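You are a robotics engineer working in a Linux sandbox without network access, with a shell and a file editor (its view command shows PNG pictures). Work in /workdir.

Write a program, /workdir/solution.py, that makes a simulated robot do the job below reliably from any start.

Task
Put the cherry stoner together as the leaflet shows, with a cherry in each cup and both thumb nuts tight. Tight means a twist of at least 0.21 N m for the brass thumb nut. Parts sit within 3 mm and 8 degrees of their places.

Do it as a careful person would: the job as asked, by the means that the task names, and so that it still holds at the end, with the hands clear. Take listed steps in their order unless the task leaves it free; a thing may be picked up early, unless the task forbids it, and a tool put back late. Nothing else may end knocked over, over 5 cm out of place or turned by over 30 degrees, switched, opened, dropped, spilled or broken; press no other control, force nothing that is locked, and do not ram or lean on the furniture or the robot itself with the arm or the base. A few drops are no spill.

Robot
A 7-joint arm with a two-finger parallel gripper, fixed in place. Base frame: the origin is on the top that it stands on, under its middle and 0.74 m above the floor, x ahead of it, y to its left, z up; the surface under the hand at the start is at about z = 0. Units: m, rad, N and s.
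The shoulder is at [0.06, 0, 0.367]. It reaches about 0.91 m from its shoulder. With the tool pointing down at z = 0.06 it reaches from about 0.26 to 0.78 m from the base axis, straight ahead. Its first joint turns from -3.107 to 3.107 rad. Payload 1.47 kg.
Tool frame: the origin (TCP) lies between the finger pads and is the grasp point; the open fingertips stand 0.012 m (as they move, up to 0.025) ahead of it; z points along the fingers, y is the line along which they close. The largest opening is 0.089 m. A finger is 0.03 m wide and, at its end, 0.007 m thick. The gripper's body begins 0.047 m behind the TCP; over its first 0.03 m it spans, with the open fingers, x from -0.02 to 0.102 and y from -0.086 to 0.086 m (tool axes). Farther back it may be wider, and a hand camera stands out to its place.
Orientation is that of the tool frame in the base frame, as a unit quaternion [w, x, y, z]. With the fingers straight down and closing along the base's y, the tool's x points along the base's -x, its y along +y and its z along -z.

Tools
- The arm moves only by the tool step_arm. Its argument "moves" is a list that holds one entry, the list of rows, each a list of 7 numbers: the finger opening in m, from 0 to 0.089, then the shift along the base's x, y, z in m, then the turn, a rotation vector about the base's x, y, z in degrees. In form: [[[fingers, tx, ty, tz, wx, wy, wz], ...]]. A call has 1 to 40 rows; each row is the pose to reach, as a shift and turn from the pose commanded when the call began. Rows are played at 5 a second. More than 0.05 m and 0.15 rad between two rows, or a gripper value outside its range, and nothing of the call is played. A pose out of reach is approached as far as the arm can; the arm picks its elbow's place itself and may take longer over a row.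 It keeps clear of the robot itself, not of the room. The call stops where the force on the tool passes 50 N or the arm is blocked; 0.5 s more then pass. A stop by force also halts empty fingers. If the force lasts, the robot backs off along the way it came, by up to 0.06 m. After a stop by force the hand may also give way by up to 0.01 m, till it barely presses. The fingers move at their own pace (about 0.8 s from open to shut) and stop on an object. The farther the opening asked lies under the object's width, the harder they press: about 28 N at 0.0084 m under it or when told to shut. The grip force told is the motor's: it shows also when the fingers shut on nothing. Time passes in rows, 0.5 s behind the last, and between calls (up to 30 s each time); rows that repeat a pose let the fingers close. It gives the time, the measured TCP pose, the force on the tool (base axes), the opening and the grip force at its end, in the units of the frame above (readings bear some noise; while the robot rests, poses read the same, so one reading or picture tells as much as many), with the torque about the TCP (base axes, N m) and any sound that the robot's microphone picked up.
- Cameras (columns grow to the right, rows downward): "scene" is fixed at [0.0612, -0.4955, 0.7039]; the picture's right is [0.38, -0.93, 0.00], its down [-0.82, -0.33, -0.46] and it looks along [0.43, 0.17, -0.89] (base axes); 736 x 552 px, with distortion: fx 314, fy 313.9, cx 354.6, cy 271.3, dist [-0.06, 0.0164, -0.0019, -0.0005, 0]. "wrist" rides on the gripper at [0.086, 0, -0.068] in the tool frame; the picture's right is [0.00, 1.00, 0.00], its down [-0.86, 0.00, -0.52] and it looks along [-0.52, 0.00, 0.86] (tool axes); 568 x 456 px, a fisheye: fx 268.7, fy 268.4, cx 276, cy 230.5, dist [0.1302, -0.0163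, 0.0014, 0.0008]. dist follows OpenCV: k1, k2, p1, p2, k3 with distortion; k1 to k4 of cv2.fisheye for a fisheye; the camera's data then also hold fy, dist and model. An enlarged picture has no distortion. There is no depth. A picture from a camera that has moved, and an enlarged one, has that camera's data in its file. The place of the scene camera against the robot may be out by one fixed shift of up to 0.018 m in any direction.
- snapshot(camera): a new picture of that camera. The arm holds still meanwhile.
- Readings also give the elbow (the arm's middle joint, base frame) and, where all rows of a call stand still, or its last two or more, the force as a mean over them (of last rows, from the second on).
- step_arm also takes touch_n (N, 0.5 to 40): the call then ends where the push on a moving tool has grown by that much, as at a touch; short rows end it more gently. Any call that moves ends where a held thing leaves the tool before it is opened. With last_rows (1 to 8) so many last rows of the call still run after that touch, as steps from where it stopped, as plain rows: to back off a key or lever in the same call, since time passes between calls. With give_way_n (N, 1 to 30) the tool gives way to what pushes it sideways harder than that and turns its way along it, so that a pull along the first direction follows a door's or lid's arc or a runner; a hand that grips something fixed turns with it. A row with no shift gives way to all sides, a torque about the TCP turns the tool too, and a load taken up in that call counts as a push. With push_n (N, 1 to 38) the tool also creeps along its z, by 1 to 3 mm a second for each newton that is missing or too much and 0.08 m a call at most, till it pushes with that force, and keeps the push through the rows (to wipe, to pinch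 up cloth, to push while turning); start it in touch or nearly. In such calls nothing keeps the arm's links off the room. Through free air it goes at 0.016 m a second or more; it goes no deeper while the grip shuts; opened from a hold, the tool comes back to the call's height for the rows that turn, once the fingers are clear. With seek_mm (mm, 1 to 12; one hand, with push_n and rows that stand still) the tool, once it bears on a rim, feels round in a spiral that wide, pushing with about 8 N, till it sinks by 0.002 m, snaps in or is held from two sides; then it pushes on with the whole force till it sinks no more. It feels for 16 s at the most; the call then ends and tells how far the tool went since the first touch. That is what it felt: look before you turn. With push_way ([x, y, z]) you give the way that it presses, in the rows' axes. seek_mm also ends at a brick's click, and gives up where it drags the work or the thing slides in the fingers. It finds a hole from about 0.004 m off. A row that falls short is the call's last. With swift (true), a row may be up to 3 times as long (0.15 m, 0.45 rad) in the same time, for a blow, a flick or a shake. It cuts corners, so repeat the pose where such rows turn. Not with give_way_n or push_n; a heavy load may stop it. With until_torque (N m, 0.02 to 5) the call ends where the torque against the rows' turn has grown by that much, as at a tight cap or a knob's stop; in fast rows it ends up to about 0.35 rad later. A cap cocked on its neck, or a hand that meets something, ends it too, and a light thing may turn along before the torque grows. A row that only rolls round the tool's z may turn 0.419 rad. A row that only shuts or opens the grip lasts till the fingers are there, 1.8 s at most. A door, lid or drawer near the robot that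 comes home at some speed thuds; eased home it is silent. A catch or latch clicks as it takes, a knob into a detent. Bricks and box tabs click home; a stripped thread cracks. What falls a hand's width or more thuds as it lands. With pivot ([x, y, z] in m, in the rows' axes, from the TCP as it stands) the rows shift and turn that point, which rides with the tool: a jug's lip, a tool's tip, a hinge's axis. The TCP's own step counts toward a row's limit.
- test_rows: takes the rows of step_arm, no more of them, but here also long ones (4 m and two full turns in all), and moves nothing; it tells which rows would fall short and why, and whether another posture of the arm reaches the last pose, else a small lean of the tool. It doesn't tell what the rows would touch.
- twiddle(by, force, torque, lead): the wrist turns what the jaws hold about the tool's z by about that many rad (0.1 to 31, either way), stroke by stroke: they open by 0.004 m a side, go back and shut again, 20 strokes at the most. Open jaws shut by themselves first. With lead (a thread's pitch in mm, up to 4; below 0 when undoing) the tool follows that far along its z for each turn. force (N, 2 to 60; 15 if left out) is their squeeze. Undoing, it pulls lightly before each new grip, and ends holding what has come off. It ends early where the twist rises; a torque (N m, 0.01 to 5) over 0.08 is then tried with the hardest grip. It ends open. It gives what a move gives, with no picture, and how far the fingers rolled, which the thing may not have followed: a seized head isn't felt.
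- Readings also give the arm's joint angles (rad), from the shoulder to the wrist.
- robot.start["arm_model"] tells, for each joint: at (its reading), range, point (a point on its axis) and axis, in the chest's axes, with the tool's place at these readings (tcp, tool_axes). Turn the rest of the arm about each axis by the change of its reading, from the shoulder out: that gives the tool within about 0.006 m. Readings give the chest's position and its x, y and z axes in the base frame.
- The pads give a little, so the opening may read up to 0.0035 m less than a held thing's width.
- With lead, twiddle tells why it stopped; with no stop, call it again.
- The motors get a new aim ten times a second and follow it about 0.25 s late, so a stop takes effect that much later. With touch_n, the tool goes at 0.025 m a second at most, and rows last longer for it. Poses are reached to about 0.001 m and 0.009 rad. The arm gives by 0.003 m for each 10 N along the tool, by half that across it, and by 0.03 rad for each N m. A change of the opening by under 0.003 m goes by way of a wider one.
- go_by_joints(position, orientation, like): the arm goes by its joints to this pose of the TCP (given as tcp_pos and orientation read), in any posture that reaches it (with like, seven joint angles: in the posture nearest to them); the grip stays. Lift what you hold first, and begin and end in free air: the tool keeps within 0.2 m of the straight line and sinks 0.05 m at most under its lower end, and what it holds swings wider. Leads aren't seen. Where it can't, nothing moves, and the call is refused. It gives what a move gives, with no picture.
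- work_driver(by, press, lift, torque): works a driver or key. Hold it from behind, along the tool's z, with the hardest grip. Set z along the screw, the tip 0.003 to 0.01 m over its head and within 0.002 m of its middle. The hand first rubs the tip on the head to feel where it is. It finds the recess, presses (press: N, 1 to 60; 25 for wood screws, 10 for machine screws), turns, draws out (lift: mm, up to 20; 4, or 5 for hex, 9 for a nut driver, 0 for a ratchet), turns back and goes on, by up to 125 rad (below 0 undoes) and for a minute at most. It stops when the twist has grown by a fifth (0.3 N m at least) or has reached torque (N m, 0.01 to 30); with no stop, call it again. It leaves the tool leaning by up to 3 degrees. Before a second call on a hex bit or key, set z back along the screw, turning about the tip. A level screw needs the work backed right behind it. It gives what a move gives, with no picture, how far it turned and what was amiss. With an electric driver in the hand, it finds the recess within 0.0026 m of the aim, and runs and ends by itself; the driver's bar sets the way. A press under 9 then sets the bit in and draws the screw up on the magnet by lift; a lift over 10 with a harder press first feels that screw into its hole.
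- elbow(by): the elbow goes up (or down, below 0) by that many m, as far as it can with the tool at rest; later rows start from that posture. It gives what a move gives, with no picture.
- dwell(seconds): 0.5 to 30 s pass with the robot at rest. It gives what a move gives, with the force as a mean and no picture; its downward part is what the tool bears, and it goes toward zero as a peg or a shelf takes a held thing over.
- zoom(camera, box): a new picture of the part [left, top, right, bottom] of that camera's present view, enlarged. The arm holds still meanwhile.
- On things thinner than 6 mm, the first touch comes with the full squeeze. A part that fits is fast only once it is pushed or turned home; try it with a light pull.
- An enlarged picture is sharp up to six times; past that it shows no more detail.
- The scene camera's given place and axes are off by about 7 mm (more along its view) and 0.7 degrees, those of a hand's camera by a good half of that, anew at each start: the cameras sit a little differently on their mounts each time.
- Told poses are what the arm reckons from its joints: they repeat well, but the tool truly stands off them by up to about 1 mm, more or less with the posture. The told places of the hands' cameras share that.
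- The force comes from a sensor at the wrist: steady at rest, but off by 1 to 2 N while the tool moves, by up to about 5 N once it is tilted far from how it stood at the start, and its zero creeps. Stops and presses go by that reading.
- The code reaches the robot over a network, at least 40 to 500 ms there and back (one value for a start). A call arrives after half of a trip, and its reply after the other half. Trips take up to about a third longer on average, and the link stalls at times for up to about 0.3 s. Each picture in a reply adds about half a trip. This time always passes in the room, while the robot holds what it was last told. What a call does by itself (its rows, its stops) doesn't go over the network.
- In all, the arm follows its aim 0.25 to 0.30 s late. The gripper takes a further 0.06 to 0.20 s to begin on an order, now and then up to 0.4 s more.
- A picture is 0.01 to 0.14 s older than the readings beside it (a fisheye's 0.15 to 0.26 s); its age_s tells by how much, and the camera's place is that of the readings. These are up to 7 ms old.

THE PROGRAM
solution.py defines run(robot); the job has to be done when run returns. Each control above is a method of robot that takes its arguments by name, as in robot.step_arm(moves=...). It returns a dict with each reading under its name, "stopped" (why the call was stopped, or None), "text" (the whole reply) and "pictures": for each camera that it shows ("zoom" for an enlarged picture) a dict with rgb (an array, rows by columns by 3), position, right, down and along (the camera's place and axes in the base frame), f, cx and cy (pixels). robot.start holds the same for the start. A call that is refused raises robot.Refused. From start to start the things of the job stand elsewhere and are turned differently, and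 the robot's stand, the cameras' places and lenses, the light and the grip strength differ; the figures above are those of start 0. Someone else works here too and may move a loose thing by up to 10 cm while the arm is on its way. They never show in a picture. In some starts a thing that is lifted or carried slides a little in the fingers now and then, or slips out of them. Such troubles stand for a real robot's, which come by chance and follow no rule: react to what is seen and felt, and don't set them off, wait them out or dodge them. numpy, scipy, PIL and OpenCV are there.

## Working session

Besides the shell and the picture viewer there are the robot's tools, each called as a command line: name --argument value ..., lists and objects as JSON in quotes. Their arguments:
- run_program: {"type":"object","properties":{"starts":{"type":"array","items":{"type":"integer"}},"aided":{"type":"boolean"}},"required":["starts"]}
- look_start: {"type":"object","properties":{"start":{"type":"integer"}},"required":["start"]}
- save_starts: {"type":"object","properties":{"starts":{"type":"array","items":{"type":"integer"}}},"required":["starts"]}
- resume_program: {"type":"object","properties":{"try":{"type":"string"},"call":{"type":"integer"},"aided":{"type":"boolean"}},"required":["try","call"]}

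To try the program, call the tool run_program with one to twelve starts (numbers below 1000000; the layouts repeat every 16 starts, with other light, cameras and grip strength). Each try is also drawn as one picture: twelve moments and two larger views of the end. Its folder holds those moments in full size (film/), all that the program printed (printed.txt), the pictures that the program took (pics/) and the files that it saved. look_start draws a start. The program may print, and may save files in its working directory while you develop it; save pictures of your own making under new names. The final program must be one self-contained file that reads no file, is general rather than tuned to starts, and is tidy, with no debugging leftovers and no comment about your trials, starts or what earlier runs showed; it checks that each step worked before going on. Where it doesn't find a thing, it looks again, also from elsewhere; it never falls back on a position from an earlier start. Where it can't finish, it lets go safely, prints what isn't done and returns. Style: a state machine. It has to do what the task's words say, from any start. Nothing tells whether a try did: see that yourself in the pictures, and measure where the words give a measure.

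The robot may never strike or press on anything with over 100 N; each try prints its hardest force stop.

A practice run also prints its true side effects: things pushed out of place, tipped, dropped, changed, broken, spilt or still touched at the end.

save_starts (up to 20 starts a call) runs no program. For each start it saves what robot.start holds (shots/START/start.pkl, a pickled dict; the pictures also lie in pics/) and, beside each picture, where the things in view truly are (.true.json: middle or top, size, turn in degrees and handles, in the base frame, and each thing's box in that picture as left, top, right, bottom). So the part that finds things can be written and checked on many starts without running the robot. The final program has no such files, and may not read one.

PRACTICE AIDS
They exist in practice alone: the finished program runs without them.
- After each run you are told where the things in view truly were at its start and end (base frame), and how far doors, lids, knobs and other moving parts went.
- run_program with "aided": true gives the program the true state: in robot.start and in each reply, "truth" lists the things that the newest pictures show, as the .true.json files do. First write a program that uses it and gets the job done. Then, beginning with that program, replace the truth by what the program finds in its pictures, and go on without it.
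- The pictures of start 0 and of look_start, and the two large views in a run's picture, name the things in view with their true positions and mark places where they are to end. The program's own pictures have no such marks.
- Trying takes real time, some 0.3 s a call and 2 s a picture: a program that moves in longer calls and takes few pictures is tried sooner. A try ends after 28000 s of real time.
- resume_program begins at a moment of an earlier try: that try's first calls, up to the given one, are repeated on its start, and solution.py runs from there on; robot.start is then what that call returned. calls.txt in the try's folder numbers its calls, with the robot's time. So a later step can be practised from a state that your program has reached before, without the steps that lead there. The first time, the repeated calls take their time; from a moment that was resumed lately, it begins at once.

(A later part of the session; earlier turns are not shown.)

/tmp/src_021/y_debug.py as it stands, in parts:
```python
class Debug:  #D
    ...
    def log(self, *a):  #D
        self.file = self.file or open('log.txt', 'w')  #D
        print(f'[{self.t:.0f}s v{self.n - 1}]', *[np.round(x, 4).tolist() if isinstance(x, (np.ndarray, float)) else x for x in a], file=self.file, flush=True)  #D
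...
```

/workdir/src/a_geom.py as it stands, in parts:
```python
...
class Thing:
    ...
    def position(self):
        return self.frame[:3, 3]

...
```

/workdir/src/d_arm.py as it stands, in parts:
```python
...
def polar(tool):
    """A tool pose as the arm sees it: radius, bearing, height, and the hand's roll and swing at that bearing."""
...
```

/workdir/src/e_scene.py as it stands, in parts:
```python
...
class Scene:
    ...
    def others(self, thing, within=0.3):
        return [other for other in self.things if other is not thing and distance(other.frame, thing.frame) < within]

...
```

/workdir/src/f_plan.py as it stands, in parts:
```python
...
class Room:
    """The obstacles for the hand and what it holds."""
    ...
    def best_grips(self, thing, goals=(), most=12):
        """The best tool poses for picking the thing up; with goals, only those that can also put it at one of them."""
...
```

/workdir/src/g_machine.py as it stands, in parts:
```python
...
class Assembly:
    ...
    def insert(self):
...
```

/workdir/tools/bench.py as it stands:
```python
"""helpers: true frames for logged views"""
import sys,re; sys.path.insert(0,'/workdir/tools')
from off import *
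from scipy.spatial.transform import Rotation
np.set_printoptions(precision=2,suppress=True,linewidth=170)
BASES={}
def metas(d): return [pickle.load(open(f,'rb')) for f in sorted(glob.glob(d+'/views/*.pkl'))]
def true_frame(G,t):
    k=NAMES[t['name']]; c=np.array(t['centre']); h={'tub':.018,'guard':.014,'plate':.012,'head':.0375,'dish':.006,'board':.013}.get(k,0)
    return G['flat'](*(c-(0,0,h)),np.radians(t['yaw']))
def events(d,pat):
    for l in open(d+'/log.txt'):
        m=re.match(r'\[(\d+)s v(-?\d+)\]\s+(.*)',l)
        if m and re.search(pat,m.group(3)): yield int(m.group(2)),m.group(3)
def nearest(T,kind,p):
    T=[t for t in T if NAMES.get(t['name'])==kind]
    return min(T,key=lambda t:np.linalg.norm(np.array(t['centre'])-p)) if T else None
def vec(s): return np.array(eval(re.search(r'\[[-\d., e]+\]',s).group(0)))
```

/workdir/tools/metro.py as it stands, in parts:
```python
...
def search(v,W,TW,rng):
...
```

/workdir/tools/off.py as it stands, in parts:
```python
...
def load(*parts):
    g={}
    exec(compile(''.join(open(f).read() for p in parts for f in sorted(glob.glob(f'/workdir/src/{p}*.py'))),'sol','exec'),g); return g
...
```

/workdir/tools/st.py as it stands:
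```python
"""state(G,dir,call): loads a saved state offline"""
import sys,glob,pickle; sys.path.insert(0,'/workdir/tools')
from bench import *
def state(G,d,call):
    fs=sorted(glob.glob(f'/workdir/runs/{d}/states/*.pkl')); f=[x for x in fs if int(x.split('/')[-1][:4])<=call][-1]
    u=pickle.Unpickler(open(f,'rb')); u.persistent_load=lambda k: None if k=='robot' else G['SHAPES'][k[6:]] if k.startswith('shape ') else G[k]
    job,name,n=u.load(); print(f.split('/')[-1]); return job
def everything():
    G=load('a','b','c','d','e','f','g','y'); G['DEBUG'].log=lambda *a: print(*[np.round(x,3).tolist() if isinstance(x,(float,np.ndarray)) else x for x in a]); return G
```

```bash
cd /workdir && cat > /tmp/t8.py <<'EOF'
import re,glob,numpy as np
for d in sorted(glob.glob('runs/023_start*')):
    if d.endswith('77'): continue
    prev=None; out=[]
    for l in open(d+'/trace.txt'):
        m=re.search(r'-> \d+s \[([^\]]*)\].*N (.*)$',l)
        if not m: continue
        p=np.array(eval(m.group(1)))
        r=re.match(r'(\d+) step_arm (\d+) \[([^\]]*)\] (.*?)->',l)
        if r and prev is not None and not m.group(2).strip() and 'push_n' not in r.group(4):
            e=np.linalg.norm(prev+np.array(eval(r.group(3)))[1:4]-p)
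            if e>3: out.append((int(r.group(1)),round(e)))
        prev=p
    print(d,out[:12],len(out))
EOF
python /tmp/t8.py; for s in 74 76; do echo == $s; grep -n "nut\|unreach" runs/023_start$s/log.txt | grep -v cand | cut -c1-170 | head -40; done
```

```text
runs/023_start64 [(652, 37), (653, 50), (654, 97), (655, 106), (656, 154), (657, 152), (660, 150), (661, 147), (662, 144), (663, 141)] 10
runs/023_start65 [(19, 19), (634, 4), (641, 9)] 3
runs/023_start66 [(13, 10)] 1
runs/023_start67 [(754, 6)] 1
runs/023_start69 [(750, 3), (797, 7)] 2
runs/023_start70 [(169, 4)] 1
runs/023_start71 [(13, 13)] 1
runs/023_start73 [] 0
runs/023_start74 [] 0
runs/023_start75 [] 0
runs/023_start76 [(13, 17), (1185, 100), (1195, 34), (1225, 56), (1235, 46), (1485, 76), (1495, 33)] 7
== 74
36:[81s v26] found nut [0.1956, -0.0651, 0.0075] ERR[0.6, 0.9, -0.5] lean 0.0/0
37:[81s v26] found nut [0.3734, -0.1541, 0.0103] ERR[-0.6, 0.9, -0.7] lean 31.0/36
43:[81s v26] > locate nut False call 81
44:[89s v28]   fit nut [0.89] [0.3734, -0.1543, 0.0111] ERR[-0.6, 0.7, 0.1] lean 34.4/36
45:[89s v28] > plan nut False call 87
47:[89s v28] > reach nut False call 88
50:[112s v30] > grasp nut False call 101
53:[115s v31] > lift nut False call 104
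54:[118s v31] > carry nut False call 105
57:[129s v32] > put_down nut False call 112
59:[136s v32] > release nut False call 117
60:[140s v32] > choose nut False call 119
335:[1039s v144] > locate nut True call 733
336:[1046s v146]   fit nut [0.91] [0.3901, 0.0047, 0.0075] ERR[0.1, 0.7, -0.5] lean 0.0/0
337:[1046s v146] > plan nut True call 739
339:[1046s v146] > reach nut True call 740
342:[1061s v148] > grasp nut True call 750
345:[1064s v149] > lift nut True call 753
346:[1067s v149] > carry nut True call 754
349:[1077s v150] > insert nut True call 763
351:[1081s v150] > tighten nut True call 765
356:[1262s v150] > release nut True call 769
357:[1265s v150] > check nut True call 771
358:[1274s v152]   sits nut True seated 0.724 free 0.8696 [-0.0742, 0.385, 1.0291] 1.1906 ERR[-0.1, 0.6, 0.0] lean 1.2/0
359:[1274s v152] > choose nut True call 777
360:[1274s v152] > locate nut True call 777
361:[1281s v154]   fit nut [0.8] [0.1956, -0.0653, 0.0075] ERR[0.6, 0.7, -0.5] lean 0.0/0
362:[1281s v154] > plan nut True call 783
363:[1281s v154] SETBACK plan nut there is no way to grip the nut [0.2199, -0.187, 0.249]
364:[1281s v154] > recover nut False call 783
365:[1284s v154] > choose nut False call 784
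366:[1284s v154] > locate nut True call 784
367:[1290s v156]   fit nut [0.9] [0.1957, -0.0654, 0.0075] ERR[0.7, 0.6, -0.5] lean 0.0/0
368:[1290s v156] > plan nut True call 790
369:[1290s v156] SETBACK plan nut there is no way to grip the nut [0.3066, -0.0071, 0.2493]
370:[1290s v156] > recover nut False call 790
371:[1293s v156] > choose nut False call 791
372:[1293s v156] > locate nut True call 791
373:[1300s v158]   fit nut [0.93] [0.1957, -0.0653, 0.0075] ERR[0.7, 0.7, -0.5] lean 0.0/0
374:[1300s v158] > plan nut True call 797
== 76
33:[86s v26] found nut [0.1526, -0.0971, 0.0075] ERR[0.6, -1.1, -0.5] lean 0.0/0
34:[86s v26] found nut [0.2136, -0.1002, 0.0075] ERR[0.6, -0.2, -0.5] lean 0.0/0
312:[1111s v142] > locate nut True call 724
313:[1119s v144]   fit nut [0.75] [0.2132, -0.1001, 0.0075] ERR[0.2, -0.1, -0.5] lean 0.0/0
314:[1119s v144] > plan nut True call 730
316:[1119s v144] > reach nut True call 731
319:[1138s v146] > grasp nut True call 742
322:[1141s v147] > lift nut True call 745
323:[1144s v147] > carry nut True call 746
326:[1154s v148] > insert nut True call 755
330:[1164s v148] > tighten nut True call 761
335:[1349s v148] > release nut True call 765
336:[1353s v148] > check nut True call 767
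337:[1362s v150]   sits nut True seated 0.7093 free 0.7514 [-0.0744, 0.171, 0.7162] 1.3476 ERR[-0.2, -0.1, -1.0] lean 0.0/0
338:[1362s v150] > choose nut True call 773
339:[1362s v150] > locate nut True call 773
340:[1370s v152]   fit nut [0.85] [0.1521, -0.0964, 0.0075] ERR[0.1, -0.4, -0.5] lean 0.0/0
341:[1370s v152] > plan nut True call 779
342:[1370s v152]   unreachable [0.1363, -0.7864, 0.0316, 0.7636, -0.4224, 0.4413] 0
343:[1370s v152]   unreachable [0.1352, -0.7941, 0.0314, 0.7714, -0.3042, 0.3128] 0
344:[1370s v152]   unreachable [0.1369, -0.7928, 0.0316, 0.5083, -0.2973, 0.5336] 0
345:[1370s v152]   unreachable [0.1354, -0.7813, 0.0316, 1.0203, -0.5206, 0.3195] 0
346:[1370s v152]   unreachable [0.1355, -0.7919, 0.0346, 0.7692, -0.4249, 0.4389] 0
347:[1370s v152]   unreachable [0.1354, -0.7813, 0.0316, -2.1213, -0.5206, 0.3195] 0
348:[1370s v152]   unreachable [0.1363, -0.7864, 0.0316, -2.378, -0.4224, 0.4413] 0
349:[1370s v152]   unreachable [0.1352, -0.7941, 0.0314, -2.3702, -0.3042, 0.3128] 0
350:[1370s v152]   unreachable [0.1355, -0.7919, 0.0346, -2.3724, -0.4249, 0.4389] 0
351:[1370s v152]   unreachable [0.136, -0.7967, 0.0346, 0.5122, -0.2994, 0.5325] 0
352:[1370s v152]   unreachable [0.1349, -0.7882, 0.0346, 1.0272, -0.5228, 0.3159] 0
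353:[1370s v152]   unreachable [0.1334, -0.8073, 0.0344, 0.7845, -0.3083, 0.3088] 0
354:[1370s v152] SETBACK plan nut there is no way to grip the nut [0.141, -0.2309, 0.2443]
355:[1370s v152] > recover nut False call 791
356:[1377s v152] > choose nut False call 792
357:[1377s v152] > locate nut True call 792
358:[1384s v154]   fit nut [0.86] [0.1522, -0.0963, 0.0075] ERR[0.2, -0.3, -0.5] lean 0.0/0
359:[1384s v154] > plan nut True call 798
360:[1384s v154]   unreachable [0.1363, -0.7854, 0.0316, 0.7636, -0.4224, 0.4413] 0
361:[1384s v154]   unreachable [0.1352, -0.7931, 0.0314, 0.7714, -0.3042, 0.3128] 0
362:[1384s v154]   unreachable [0.137, -0.7918, 0.0316, 0.5083, -0.2973, 0.5336] 0
363:[1384s v154]   unreachable [0.1354, -0.7803, 0.0316, 1.0203, -0.5206, 0.3195] 0
```

```bash
cd /workdir && cat > /tmp/t9.py <<'EOF'
import sys,time; sys.path.insert(0,'/workdir/tools')
from st import *
G=everything(); globals().update({k:v for k,v in G.items() if not k.startswith('__')})
job=state(G,'023_start74',783); S=job.scene; th=job.thing; print(th.kind,th.position)
R=Room(S,without=[th]); c=S.clutter; near=c[np.linalg.norm(c[:,:2]-th.position[:2],axis=1)<0.12]; print(len(near)); 
if len(near): print(near.min(0),near.max(0)); print((near*1000).round().astype(int)[::max(1,len(near)//30)].tolist())
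print([(o.kind,o.position.round(3)) for o in S.others(th,0.2)])
S.clutter=c[np.linalg.norm(c[:,:2]-th.position[:2],axis=1)>0.15]
print([polar(g).round(2) for g in Room(S,without=[th]).best_grips(th)])
EOF
python /tmp/t9.py; python tools/vv.py 023_start76 2 0.8 151 152 2>&1 | tail -2; cat tools/vv.py | head -20
```

```text
0783_recover.pkl
nut [ 0.2  -0.07  0.01]
0
[('dish', array([ 0.22, -0.14, -0.  ]))]
[]
"""vv.py dir cols scale n n n : montage of views"""
import sys; sys.path.insert(0,'/workdir/tools')
from off import *
d='runs/'+sys.argv[1]; F=sorted(glob.glob(d+'/pics/*zoom.png'),key=lambda f:int(f.split('/')[-1].split('_')[0])); M=len(glob.glob(d+'/views/*.pkl')); F=F[len(F)-M:] if len(F)>M else F
N=list(map(int,sys.argv[4:])); I=[cv2.imread(F[n]) for n in N]; I=[np.uint8(np.clip(i*(105/np.mean(i)),0,255)) for i in I]
montage(I,int(sys.argv[2]),'viz/a.png',float(sys.argv[3]),N)
```

View /workdir/viz/a.png

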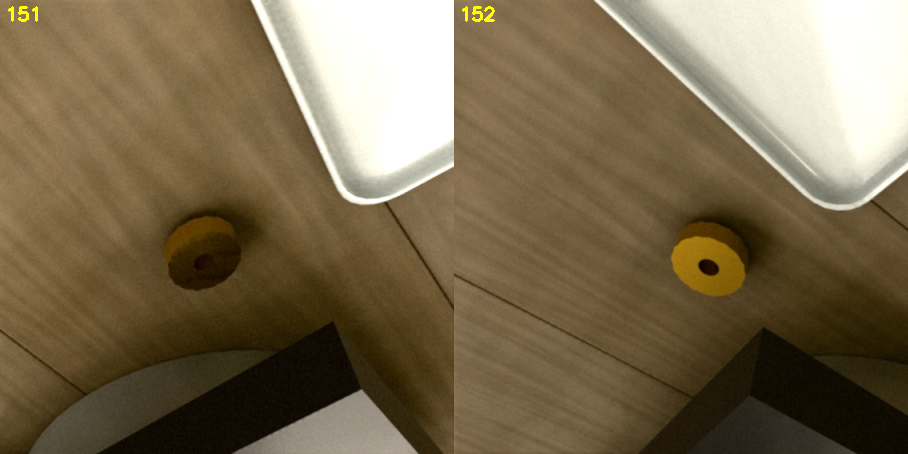

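View /workdir/runs/023_start76/film.png

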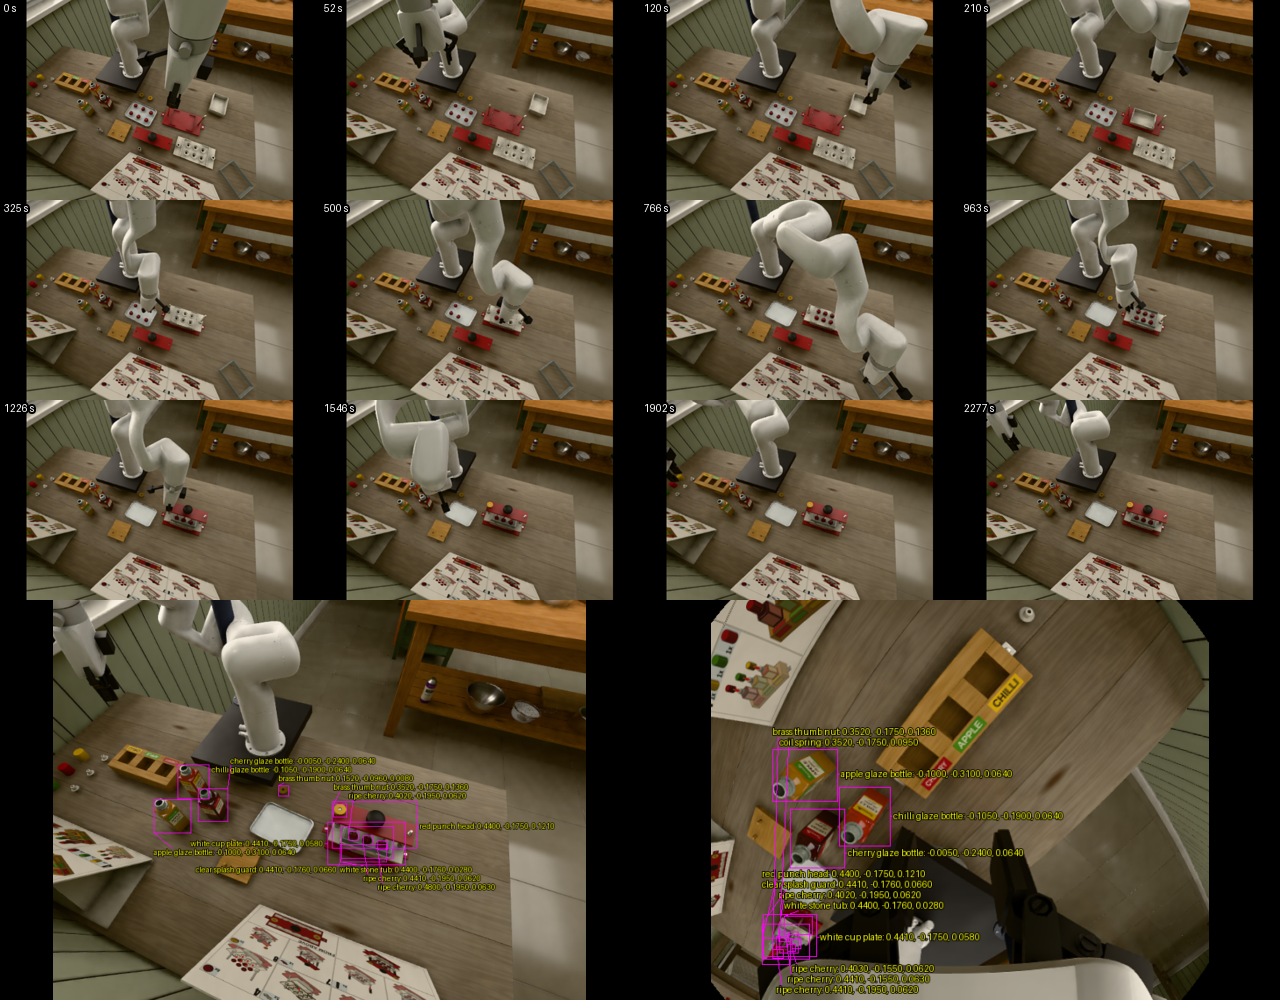

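```bash
cd /workdir && grep -B7 -A1 "cherry slipped" runs/023_start73/log.txt | cut -c1-200 | head -24; n=$(grep -A1 "cherry slipped" runs/023_start73/log.txt | grep -o "call [0-9]*" | head -1 | cut -d' ' -f2); sed -n "$((n-16)),$((n+2))p" runs/023_start73/trace.txt | cut -c1-210; grep -h "cherry slipped" runs/023_start*/log.txt | cut -c1-120
```

```text
[422s v60]   confirm 0.7188 [0.1273, -0.0528, 0.0] ERR[0.4, 0.0, -0.0] lean 0.0/8
[426s v60] > grasp cherry True call 280
[428s v60]   shut 22.4 22.4 1.1
[429s v61]   confirm 0.6701 [0.5443, 0.555, -0.0] ERR[0.9, 0.6, -0.0] lean 0.0/8
[429s v61] > lift cherry True call 283
[432s v61] > carry cherry True call 284
[432s v61]   seat [0.4686, -0.3352, 0.0853, -1.7549, 0.0, 0.0] slot True top 0.1903
[444s v61] SETBACK carry cherry the cherry slipped out [0.5025, -0.154, 0.1091]
[444s v61] > recover cherry True call 292
--
[700s v96]   confirm 0.875 [-0.0828, 0.0934, 0.0] ERR[-0.4, -0.4, -0.0] lean 0.0/8
[702s v96] > grasp cherry True call 471
[706s v96]   shut 21.2 21.3 0.9
[708s v97]   confirm 0.85 [0.0496, -0.3207, 0.0] ERR[-0.3, 0.3, -0.0] lean 0.0/8
[708s v97] > lift cherry True call 476
[712s v97] > carry cherry True call 477
[712s v97]   seat [0.5404, -0.2895, 0.0846, -0.2298, 0.0, 0.0] slot True top 0.1898
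[722s v97] SETBACK carry cherry the cherry slipped out [0.5782, -0.1543, 0.1091]
[722s v97] > recover cherry True call 484
276 zoom   {'camera': 'wrist','box': [178,195,388,405]}
277 step_arm 1 [31.0,0.3,0.3,0.3,-0.3,-0.4,-0.2]  -> 423s [355.2,-122.2,32.8] F[-0.4,0.5,0.0] T[-0.09,-0.06,-0.01] gap 30.7 0.1N  
278 step_arm 1 [31.0,0.2,0.2,-0.9,0.2,0.1,-0.2]  -> 424s [355.7,-122.3,31.6] F[-0.1,0.4,0.0] T[-0.07,-0.02,0.0] gap 30.7 0.1N  
279 step_arm 1 [31.0,-0.3,0.3,0.3,0.2,0.1,-0.2]  -> 425s [355.3,-121.9,31.4] F[0.0,0.3,-0.1] T[-0.06,0.0,0.0] gap 30.7 0.1N  
280 step_arm 1 [31.0,0.1,-0.1,0.5,-0.4,0.2,0.3]  -> 426s [355.5,-121.6,32.6] F[-0.1,0.3,0.2] T[-0.06,-0.02,-0.01] gap 30.7 0.2N  
281 step_arm 3 [22.4,0.0,0.0,0.0,0.0,0.0,0.0]  -> 428s [355.4,-121.5,32.5] F[-0.4,0.2,0.4] T[-0.04,-0.04,-0.01] gap 22.4 1.1N  
282 dwell   {'seconds': 0.5} -> 429s [355.4,-121.5,32.5] F[-0.4,0.2,0.3] T[-0.05,-0.05,-0.01] gap 22.4 0.8N  
283 zoom   {'camera': 'wrist','box': [180,193,390,403]}
284 step_arm 10 [22.4,0.0,0.0,50.0,0.0,0.0,0.0] {'touch_n': 14} -> 432s [355.1,-121.3,82.3] F[-0.2,0.1,0.0] T[-0.04,-0.04,-0.01] gap 22.4 0.7N  
285 test_rows 29 [22.4,147.4,-32.8,3.0,-0.3,-0.3,-127.4] 
286 step_arm 1 [22.4,0.0,-0.0,12.0,0.0,-0.0,0.0]  -> 434s [355.7,-122.0,94.3] F[0.0,0.4,0.1] T[-0.07,0.0,-0.02] gap 22.4 0.6N  
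287 step_arm 8 [22.4,64.3,-15.8,0.0,-0.2,-0.2,-56.6]  -> 436s [419.7,-137.7,94.0] F[-0.1,0.4,0.0] T[-0.08,-0.04,-0.02] gap 22.4 0.6N  
288 step_arm 4 [22.4,0.3,-0.1,84.3,-0.2,-0.0,0.5]  -> 438s [419.7,-137.9,178.3] F[-0.1,0.0,0.1] T[-0.01,-0.03,-0.01] gap 22.4 1.0N  
289 step_arm 4 [22.4,33.2,-7.1,0.0,0.0,0.0,-28.6]  -> 440s [453.8,-144.4,178.4] F[-0.4,0.0,-0.3] T[-0.02,-0.05,-0.01] gap 22.4 1.0N  
290 step_arm 1 [22.4,-0.9,-0.6,11.9,0.2,-0.3,0.1]  -> 441s [452.1,-146.2,190.1] F[0.1,-0.1,-0.2] T[-0.01,0.01,-0.01] gap 22.4 0.7N  
291 step_arm 6 [22.4,50.4,-7.9,0.2,-0.1,0.4,-42.4]  -> 443s [502.6,-153.6,190.8] F[-0.3,0.2,-0.1] T[-0.05,-0.04,-0.01] gap 22.4 0.1N  
292 step_arm 4 [22.4,-0.1,-0.5,-81.5,0.0,0.0,-0.3]  -> 444s [502.5,-154.0,109.1] F[-0.3,0.2,0.4] T[-0.05,-0.05,-0.01] gap 22.4 0.2N  
293 step_arm 3 [30.0,0.0,0.0,0.0,0.0,0.0,0.0]  -> 446s [502.4,-153.4,108.7] F[-0.4,0.4,0.2] T[-0.08,-0.05,-0.01] gap 30.4 0.2N  
294 step_arm 15 [30.0,0.2,-0.1,50.0,0.0,0.0,0.0] {'touch_n': 14} -> 450s [502.9,-153.8,159.0] F[-0.2,0.4,0.2] T[-0.08,-0.04,-0.01] gap 30.4 0.0N  
[366s v48] SETBACK carry cherry the cherry slipped out [0.4013, -0.2442, 0.1073]
[560s v72] SETBACK carry cherry the cherry slipped out [0.4291, 0.1389, 0.1076]
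[444s v61] SETBACK carry cherry the cherry slipped out [0.5025, -0.154, 0.1091]
[722s v97] SETBACK carry cherry the cherry slipped out [0.5782, -0.1543, 0.1091]
[534s v79] SETBACK put_down cherry the cherry slipped out [0.4901, -0.1551, 0.0874]
[685s v100] SETBACK put_down cherry the cherry slipped out [0.5255, -0.1543, 0.089]
[541s v71] SETBACK carry cherry the cherry slipped out [0.4849, 0.2093, 0.1097]
[342s v48] SETBACK put_down cherry the cherry slipped out [0.4025, -0.1953, 0.087]
[424s v59] SETBACK carry cherry the cherry slipped out [0.4011, -0.1559, 0.1083]
[499s v70] SETBACK carry cherry the cherry slipped out [0.4394, -0.1953, 0.1088]
[644s v90] SETBACK carry cherry the cherry slipped out [0.4728, -0.1955, 0.1129]
```

```bash
cd /workdir && awk -F'[][s]' '$2>=840 && $2<=1130' runs/023_start64/log.txt | grep -v cand | cut -c1-210 | head -70; sed -n '648,657p' runs/023_start64/trace.txt | cut -c1-260
```

```text
[843s v104]   confirm 0.9421 [-0.2973, 0.5476, -0.0] ERR[-0.6, 0.6, -0.0] lean 0.0/0 yaw -0.5
[854s v105]   confirm 0.8778 [-0.4589, 0.0035, -0.0] ERR[-1.0, 0.6, -0.0] lean 0.0/0 yaw -0.4
[858s v105] > grasp guard False call 554
[860s v105]   shut 0.0 2.9 25.1
[861s v106]   confirm 0.5451 [-0.0392, 0.5082, 0.0] ERR[-1.1, -0.9, -0.0] lean 0.0/0 yaw -0.3
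[861s v106] > lift guard False call 557
[865s v106] > carry guard False call 558
[865s v106]   seat [0.5885, -0.1538, 0.0415, 1.7219, 0.6194, 0.0943] slot False top 0.0918
[876s v107]   hold 66 0.8969 0.8967 [-0.0557, -0.1041, 0.0576] [-0.1, 0.0, -0.1] ERR[0.3, -0.5, 0.6] lean 0.1/0 yaw -0.2 2.9 24.5
[876s v107] > put_down guard False call 564
[881s v107]   lowered [0.7191, -0.2191, 0.3002] [-0.4, -0.8, 0.2] [0.18, -0.04, -0.04] stopped in row 9: the force on the tool changed by as much a 2.9
[881s v107] > release guard False call 567
[884s v107] > choose guard False call 569
[886s v107] > locate guard True call 570
[896s v109]   fit guard [0.76] [0.6845, -0.0841, -0.0] ERR[-0.5, -0.1, -0.0] lean 0.0/0 yaw -0.4
[896s v109] > plan guard True call 576
[896s v109]   grip [0.5878, -0.143, 0.0377, -1.4343, 0.0, 0.0] gap 0.008 slot True
[896s v109] > reach guard True call 577
[902s v110]   confirm 0.8455 [0.5076, -0.1619, -0.0] ERR[-0.0, -0.2, -0.0] lean 0.0/0 yaw -0.5
[913s v111]   confirm 0.8924 [-0.0121, 0.1001, -0.0] ERR[-0.0, -0.1, -0.0] lean 0.0/0 yaw -0.5
[918s v111] > grasp guard True call 591
[920s v111]   shut 0.0 2.9 24.3
[921s v112]   confirm 0.7199 [-0.1526, -0.029, -0.0] ERR[-0.2, -0.1, -0.0] lean 0.0/0 yaw -0.6
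[921s v112] > lift guard True call 594
[925s v112] > carry guard True call 595
[925s v112]   seat [0.4648, -0.6136, 0.0899, 0.6108, -0.0011, 0.0015] slot True top 0.196
[937s v113]   hold 92 0.9107 0.7557 [0.1279, -0.2484, -1.507] [0.8, -0.1, -0.0] ERR[-0.7, -0.3, 0.4] lean 0.1/0 yaw -0.0 2.9 25.1
[937s v113] > insert guard True call 604
[952s v113]   tipped [-0.2498, -0.8324, 1.8997] [-0.6, -0.3, -1.1] [0.0, -0.08, -0.02] 
[954s v113]   lowered [0.0502, -0.6324, -0.1003] [-0.8, -0.8, 2.1] [0.06, -0.09, -0.01]  2.9
[954s v113] > release guard True call 616
[957s v113] > check guard True call 618
[964s v115]   sits guard True seated 0.7263 free 0.7635 [0.1219, -0.7868, -0.7156] 0.2195 ERR[-0.1, 0.5, -0.0] lean 0.0/0 yaw -0.3
[964s v115] > choose guard True call 624
[964s v115] > locate spring True call 624
[975s v117]   fit spring [0.59] [0.1027, -0.4644, 0.0075] ERR[-0.3, 3.6, 0.5] lean 90.0/90
[975s v117] > plan spring True call 630
[975s v117]   grip [0.4596, -1.4798, 0.0307, 0.0503, 0.0395, -0.7844] gap 0.008 slot True
[975s v117] > reach spring True call 631
[982s v118]   confirm 0.7737 [0.3775, 0.0537, -0.0] ERR[0.1, 3.6, 0.5] lean 90.0/90
[993s v119]   confirm 0.7329 [0.3977, 0.0582, -0.0] ERR[0.5, 3.7, 0.5] lean 90.0/90
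[995s v119] > grasp spring True call 643
[997s v119]   shut 9.0 14.8 16.7
[998s v120]   confirm 0.8488 [-0.3458, -0.0517, 0.0] ERR[0.2, 3.6, 0.5] lean 90.0/90
[998s v120] > lift spring True call 646
[1002s v120] > carry spring True call 647
[1002s v120]   seat [0.5326, -0.4131, 0.102, 0.934, -0.6315, 0.4671] slot True top 0.19
[1019s v121]   hold 17 0.6561 0.4706 [-7.8215, 0.2528, 7.823] [0.1, -9.3, -0.1] ERR[-1.0, 0.7, 2.2] lean 26.2/154 14.8 16.8
[1019s v121] > insert spring True call 659
[1028s v121]   lowered [-92.4495, -93.983, -2.0856] [-0.6, -0.3, -1.4] [-0.02, 0.0, -0.01]  14.8
[1028s v121] > release spring True call 664
[1031s v121] > check spring True call 666
[1039s v123]   sits spring False seated 0.2941 free 0.3992 [1.255, -2.9884, 6.2076] 6.072 ERR[120.9, 86.8, 87.9] lean 0.0/90
[1039s v123] SETBACK check spring the spring does not sit right [0.5279, -0.1145, 0.3076]
[1039s v123] > recover spring True call 672
[1056s v127] found spring [0.4097, -0.3158, 0.0075] ERR[2.7, -3.8, 0.5] lean 90.0/90
[1056s v127] > choose spring True call 685
[1067s v127] > locate spring True call 686
[1074s v129]   fit spring [0.7] [0.4073, -0.3126, 0.0027] ERR[0.3, -0.6, -4.3] lean 86.3/90
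[1074s v129] > plan spring True call 692
[1074s v129] SETBACK plan spring there is no way to grip the spring [0.3072, -0.357, 0.2562]
[1074s v129] > recover spring False call 692
[1077s v129] > choose spring False call 693
[1077s v129] > locate spring True call 693
[1083s v131]   fit spring [0.67] [0.4069, -0.312, 0.0017] ERR[-0.1, -0.0, -5.3] lean 88.8/90
[1083s v131] > plan spring True call 699
[1083s v131] SETBACK plan spring there is no way to grip the spring [0.4381, -0.2058, 0.2529]
[1083s v131] > recover spring False call 699
[1086s v131] > choose spring False call 700
[1086s v131] > locate spring True call 700
648 test_rows 40 [9.0,446.0,243.6,21.0,44.7,92.3,84.3] 
649 step_arm 1 [9.0,0.0,0.0,24.0,0.0,0.0,0.0]  -> 1003s [101.4,-458.0,104.7] F[-1.3,0.0,-1.0] T[-0.1,-0.14,0.12] gap 14.8 17.4N  
650 step_arm 12 [9.0,180.2,25.9,0.3,19.6,29.4,31.9]  -> 1007s [282.5,-432.3,105.6] F[-0.8,0.0,-1.0] T[-0.05,-0.1,0.04] gap 14.8 17.3N  
651 step_arm 1 [9.0,-0.9,0.2,23.4,0.0,-0.2,0.3]  -> 1008s [281.1,-431.6,129.5] F[-1.0,-0.2,-0.9] T[-0.02,-0.12,0.04] gap 14.8 16.8N  
652 step_arm 13 [9.0,196.5,125.9,-0.5,17.0,39.0,40.3]  -> 1012s [449.2,-329.1,128.0] F[-0.9,-0.4,-1.6] T[0.0,-0.02,0.0] gap 14.8 17.0N  
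653 step_arm 3 [9.0,28.4,23.4,37.0,2.7,6.4,6.0]  -> 1013s [450.0,-327.7,129.2] F[-0.9,-0.2,-1.5] T[-0.04,-0.05,0.01] gap 14.8 17.5N  
654 step_arm 5 [9.0,65.0,65.7,35.8,5.5,16.2,15.2]  -> 1014s [449.7,-325.3,131.0] F[-1.0,-0.5,-1.6] T[0.01,-0.04,-0.01] gap 14.8 17.1N  
655 step_arm 4 [9.0,65.3,63.3,58.0,5.4,16.2,14.6]  -> 1015s [451.0,-323.5,131.8] F[-0.9,-0.4,-1.6] T[-0.01,-0.03,0.01] gap 14.8 17.3N  
656 step_arm 7 [9.0,96.7,109.7,57.2,8.2,25.7,22.8]  -> 1016s [451.9,-320.6,132.9] F[-0.8,-0.4,-1.1] T[0.0,-0.05,0.0] gap 14.8 16.6N  
657 step_arm 5 [9.0,95.8,106.8,57.1,7.8,25.4,22.6]  -> 1017s [452.4,-318.0,133.8] F[-0.8,-0.3,-1.8] T[-0.03,0.01,0.0] gap 14.8 17.2N  
```

```bash
cd /workdir && cat > /tmp/t10.py <<'EOF'
import re,glob,pickle,collections
ok=collections.Counter(); bad=[]
for d in sorted(glob.glob('runs/023_start*')):
    L=open(d+'/log.txt').read().splitlines() if not d.endswith('77') else []
    last=None
    for i,l in enumerate(L):
        if 'shut' in l and 'cherry' in L[i-1]:
            last=tuple(map(float,l.split()[-3:])); ok[last[0],last[2]]+=1
        if 'cherry slipped' in l:
            nxt=[x for x in L[i:i+25] if 'found cherry' in x or 'sits cherry' in x][:2]
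            bad.append((d[-2:],last,[x.split(']',1)[1][:45] for x in nxt]))
print(sorted(ok.items())); [print(b) for b in bad]
for k in (119,120,121,122): print(pickle.load(open(f'runs/023_start64/views/{k:03d}.pkl','rb'))['joints'])
EOF
python /tmp/t10.py; grep -B12 "spring does not sit" runs/023_start67/log.txt | cut -c1-200; grep "^75[0-9] " runs/023_start67/trace.txt | cut -c1-200
```

```text
[((20.0, 0.9), 1), ((20.0, 1.0), 1), ((20.0, 1.2), 1), ((20.0, 2.8), 1), ((20.6, 1.1), 3), ((20.6, 1.2), 2), ((20.6, 1.3), 1), ((20.6, 1.6), 1), ((20.6, 1.7), 1), ((20.6, 1.9), 1), ((20.6, 2.0), 1), ((20.6, 2.4), 1), ((20.6, 2.8), 1), ((20.6, 4.1), 1), ((21.2, 0.9), 3), ((21.2, 1.0), 1), ((21.2, 1.2), 1), ((21.2, 1.3), 6), ((21.2, 1.4), 1), ((21.2, 1.5), 1), ((21.2, 1.9), 2), ((21.2, 2.0), 1), ((21.2, 2.3), 1), ((21.2, 2.5), 1), ((21.2, 18.1), 1), ((21.8, 0.9), 3), ((21.8, 1.0), 2), ((21.8, 1.1), 1), ((21.8, 1.2), 1), ((21.8, 1.3), 2), ((21.8, 1.6), 2), ((21.8, 2.0), 1), ((22.4, 0.9), 2), ((22.4, 1.0), 3), ((22.4, 1.1), 1), ((22.4, 1.2), 1), ((22.4, 1.4), 1), ((22.4, 1.5), 1), ((22.4, 1.7), 1), ((22.4, 1.8), 1), ((22.4, 1.9), 1), ((22.4, 2.1), 1)]
('69', (22.4, 22.6, 0.9), [' found cherry [0.4025, -0.2461, 0.062] ERR[0.', '   sits cherry True seated 0.6607 free 0.7812'])
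('70', (21.2, 22.5, 1.3), [' found cherry [0.4283, 0.139, 0.062] ERR[-0.7', '   sits cherry True seated 0.6727 free 0.7315'])
('73', (22.4, 22.4, 1.1), [' found cherry [0.5022, -0.1552, 0.062] ERR[1.', '   sits cherry True seated 0.5893 free 0.7031'])
('73', (21.2, 21.3, 0.9), [' found cherry [0.5775, -0.1557, 0.062] ERR[-1', '   sits cherry True seated 0.5357 free 0.52 ['])
('74', (21.8, 22.6, 0.9), [' found cherry [0.4903, -0.1552, 0.062] ERR[-0', '   sits cherry True seated 0.7719 free 0.875 '])
('74', (21.8, 22.6, 1.0), [' found cherry [0.5286, -0.1555, 0.062] ERR[-0', '   sits cherry True seated 0.614 free 0.7969 '])
('75', (21.8, 22.1, 1.2), [' found cherry [0.4849, 0.2094, 0.062] ERR[-0.', '   sits cherry True seated 0.6545 free 0.7344'])
('76', (20.0, 20.7, 1.2), [' found cherry [0.4023, -0.195, 0.062] ERR[0.3', '   sits cherry True seated 0.7857 free 0.84 ['])
('76', (20.6, 21.2, 1.1), [' found cherry [0.4019, -0.1545, 0.062] ERR[-1', '   sits cherry True seated 0.6286 free 0.7381'])
('76', (21.8, 22.3, 0.9), [' found cherry [0.4409, -0.1949, 0.062] ERR[-0', '   sits cherry True seated 0.7321 free 0.7188'])
('76', (21.8, 22.3, 1.3), [' found cherry [0.4793, -0.195, 0.062] ERR[-0.', '   sits cherry True seated 0.6964 free 0.76 ['])
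[-2.149, 1.108, 0.618, 2.527, 0.141, -1.126, -0.726]
[-2.162, 1.114, 0.627, 2.529, 0.134, -1.122, -0.744]
[-0.913, 1.377, 1.098, 1.105, 1.73, -1.672, -3.056]
[-1.407, 0.862, 1.361, 1.504, 2.253, -1.354, -2.709]
[1072s v139]   confirm 0.9933 [0.3842, -0.2506, -0.0] ERR[0.5, 0.4, -0.1] lean 0.0/0
[1072s v139] > lift spring True call 735
[1075s v139] > carry spring True call 736
[1075s v139]   seat [0.5246, -0.4472, 0.1269, 0.0363, -0.0096, 0.2641] slot True top 0.2149
[1089s v140]   hold 22 0.9091 0.75 [-4.7038, 0.0766, 1.273] [0.2, 11.8, -0.0] ERR[-0.6, 0.2, 0.3] lean 0.2/0 14.8 15.0
[1089s v140] > insert spring True call 746
[1096s v140]   lowered [-0.6483, -0.3163, 71.2999] [0.1, 0.4, 0.4] [-0.08, 0.0, 0.01] stopped in row 6: the force on the tool changed by as much a 14.8
[1118s v140]   seek [-0.4483, -0.6163, -3.2001] 
[1118s v140]   lowered [-0.4483, -0.6163, -3.2001] [5.2, -1.8, 4.3] [-0.08, -0.05, 0.0]  14.4
[1118s v140] > release spring True call 752
[1122s v140] > check spring True call 754
[1130s v142]   sits spring False seated 0.6021 free 0.7455 [-2.2027, -1.9933, 4.824] 1.4615 ERR[-0.4, -2.0, 4.7] lean 1.5/0
[1130s v142] SETBACK check spring the spring does not sit right [0.529, -0.114, 0.3081]
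750 step_arm 1 [9.0,-0.5,-0.5,0.6,-0.0,0.2,-0.4]  -> 1094s [532.1,-227.0,215.4] F[-0.1,0.4,0.5] T[-0.07,-0.05,0.0] gap 14.8 15.2N  
751 step_arm 25 [9.0,0.0,0.0,-90.5,0.0,0.0,0.0] {'touch_n': 4} -> 1096s [532.4,-227.2,198.2] F[0.1,0.4,0.4] T[-0.08,0.0,0.01] gap 14.8 15.0N stopped in row 6: the force on the tool changed by as much 
752 step_arm 3 [9.0,0.0,0.0,0.0,0.0,0.0,0.0] {'push_n': 7,'seek_mm': 3.5,'push_way': [0,0,-1]} -> 1118s [532.6,-227.5,123.7] F[5.2,-1.8,4.3] T[-0.08,-0.05,0.0] gap 14.4 15.2N  
753 step_arm 3 [24.0,0.0,0.0,0.0,0.0,0.0,0.0]  -> 1121s [532.7,-227.4,123.7] F[0.4,0.3,0.5] T[-0.06,0.02,0.01] gap 24.2 0.0N  
754 step_arm 4 [24.0,0.0,0.0,30.0,0.0,0.0,0.0]  -> 1122s [528.5,-225.7,150.0] F[0.3,0.3,0.6] T[-0.06,0.02,0.0] gap 24.2 0.1N  
755 step_arm 2 [24.0,0.0,0.0,45.0,0.0,0.0,0.0]  -> 1124s [528.1,-225.8,194.6] F[0.3,0.4,0.4] T[-0.06,0.02,0.02] gap 24.2 0.1N  
756 step_arm 5 [24.0,-85.9,-68.6,114.0,-8.3,-19.6,-2.9]  -> 1125s [441.8,-294.1,308.6] F[0.2,0.7,0.8] T[-0.09,0.05,-0.02] gap 24.2 0.2N  
757 dwell   {'seconds': 0.5} -> 1127s [442.0,-294.5,308.6] F[0.1,0.3,0.5] T[-0.06,0.02,-0.01] gap 24.2 0.1N  
758 zoom   {'camera': 'wrist','box': [114,72,254,212]}
759 step_arm 6 [24.0,86.7,180.4,0.0,-0.3,0.1,-0.1]  -> 1129s [528.9,-113.9,308.0] F[0.0,0.2,0.5] T[-0.01,0.01,0.0] gap 24.2 0.0N  
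```

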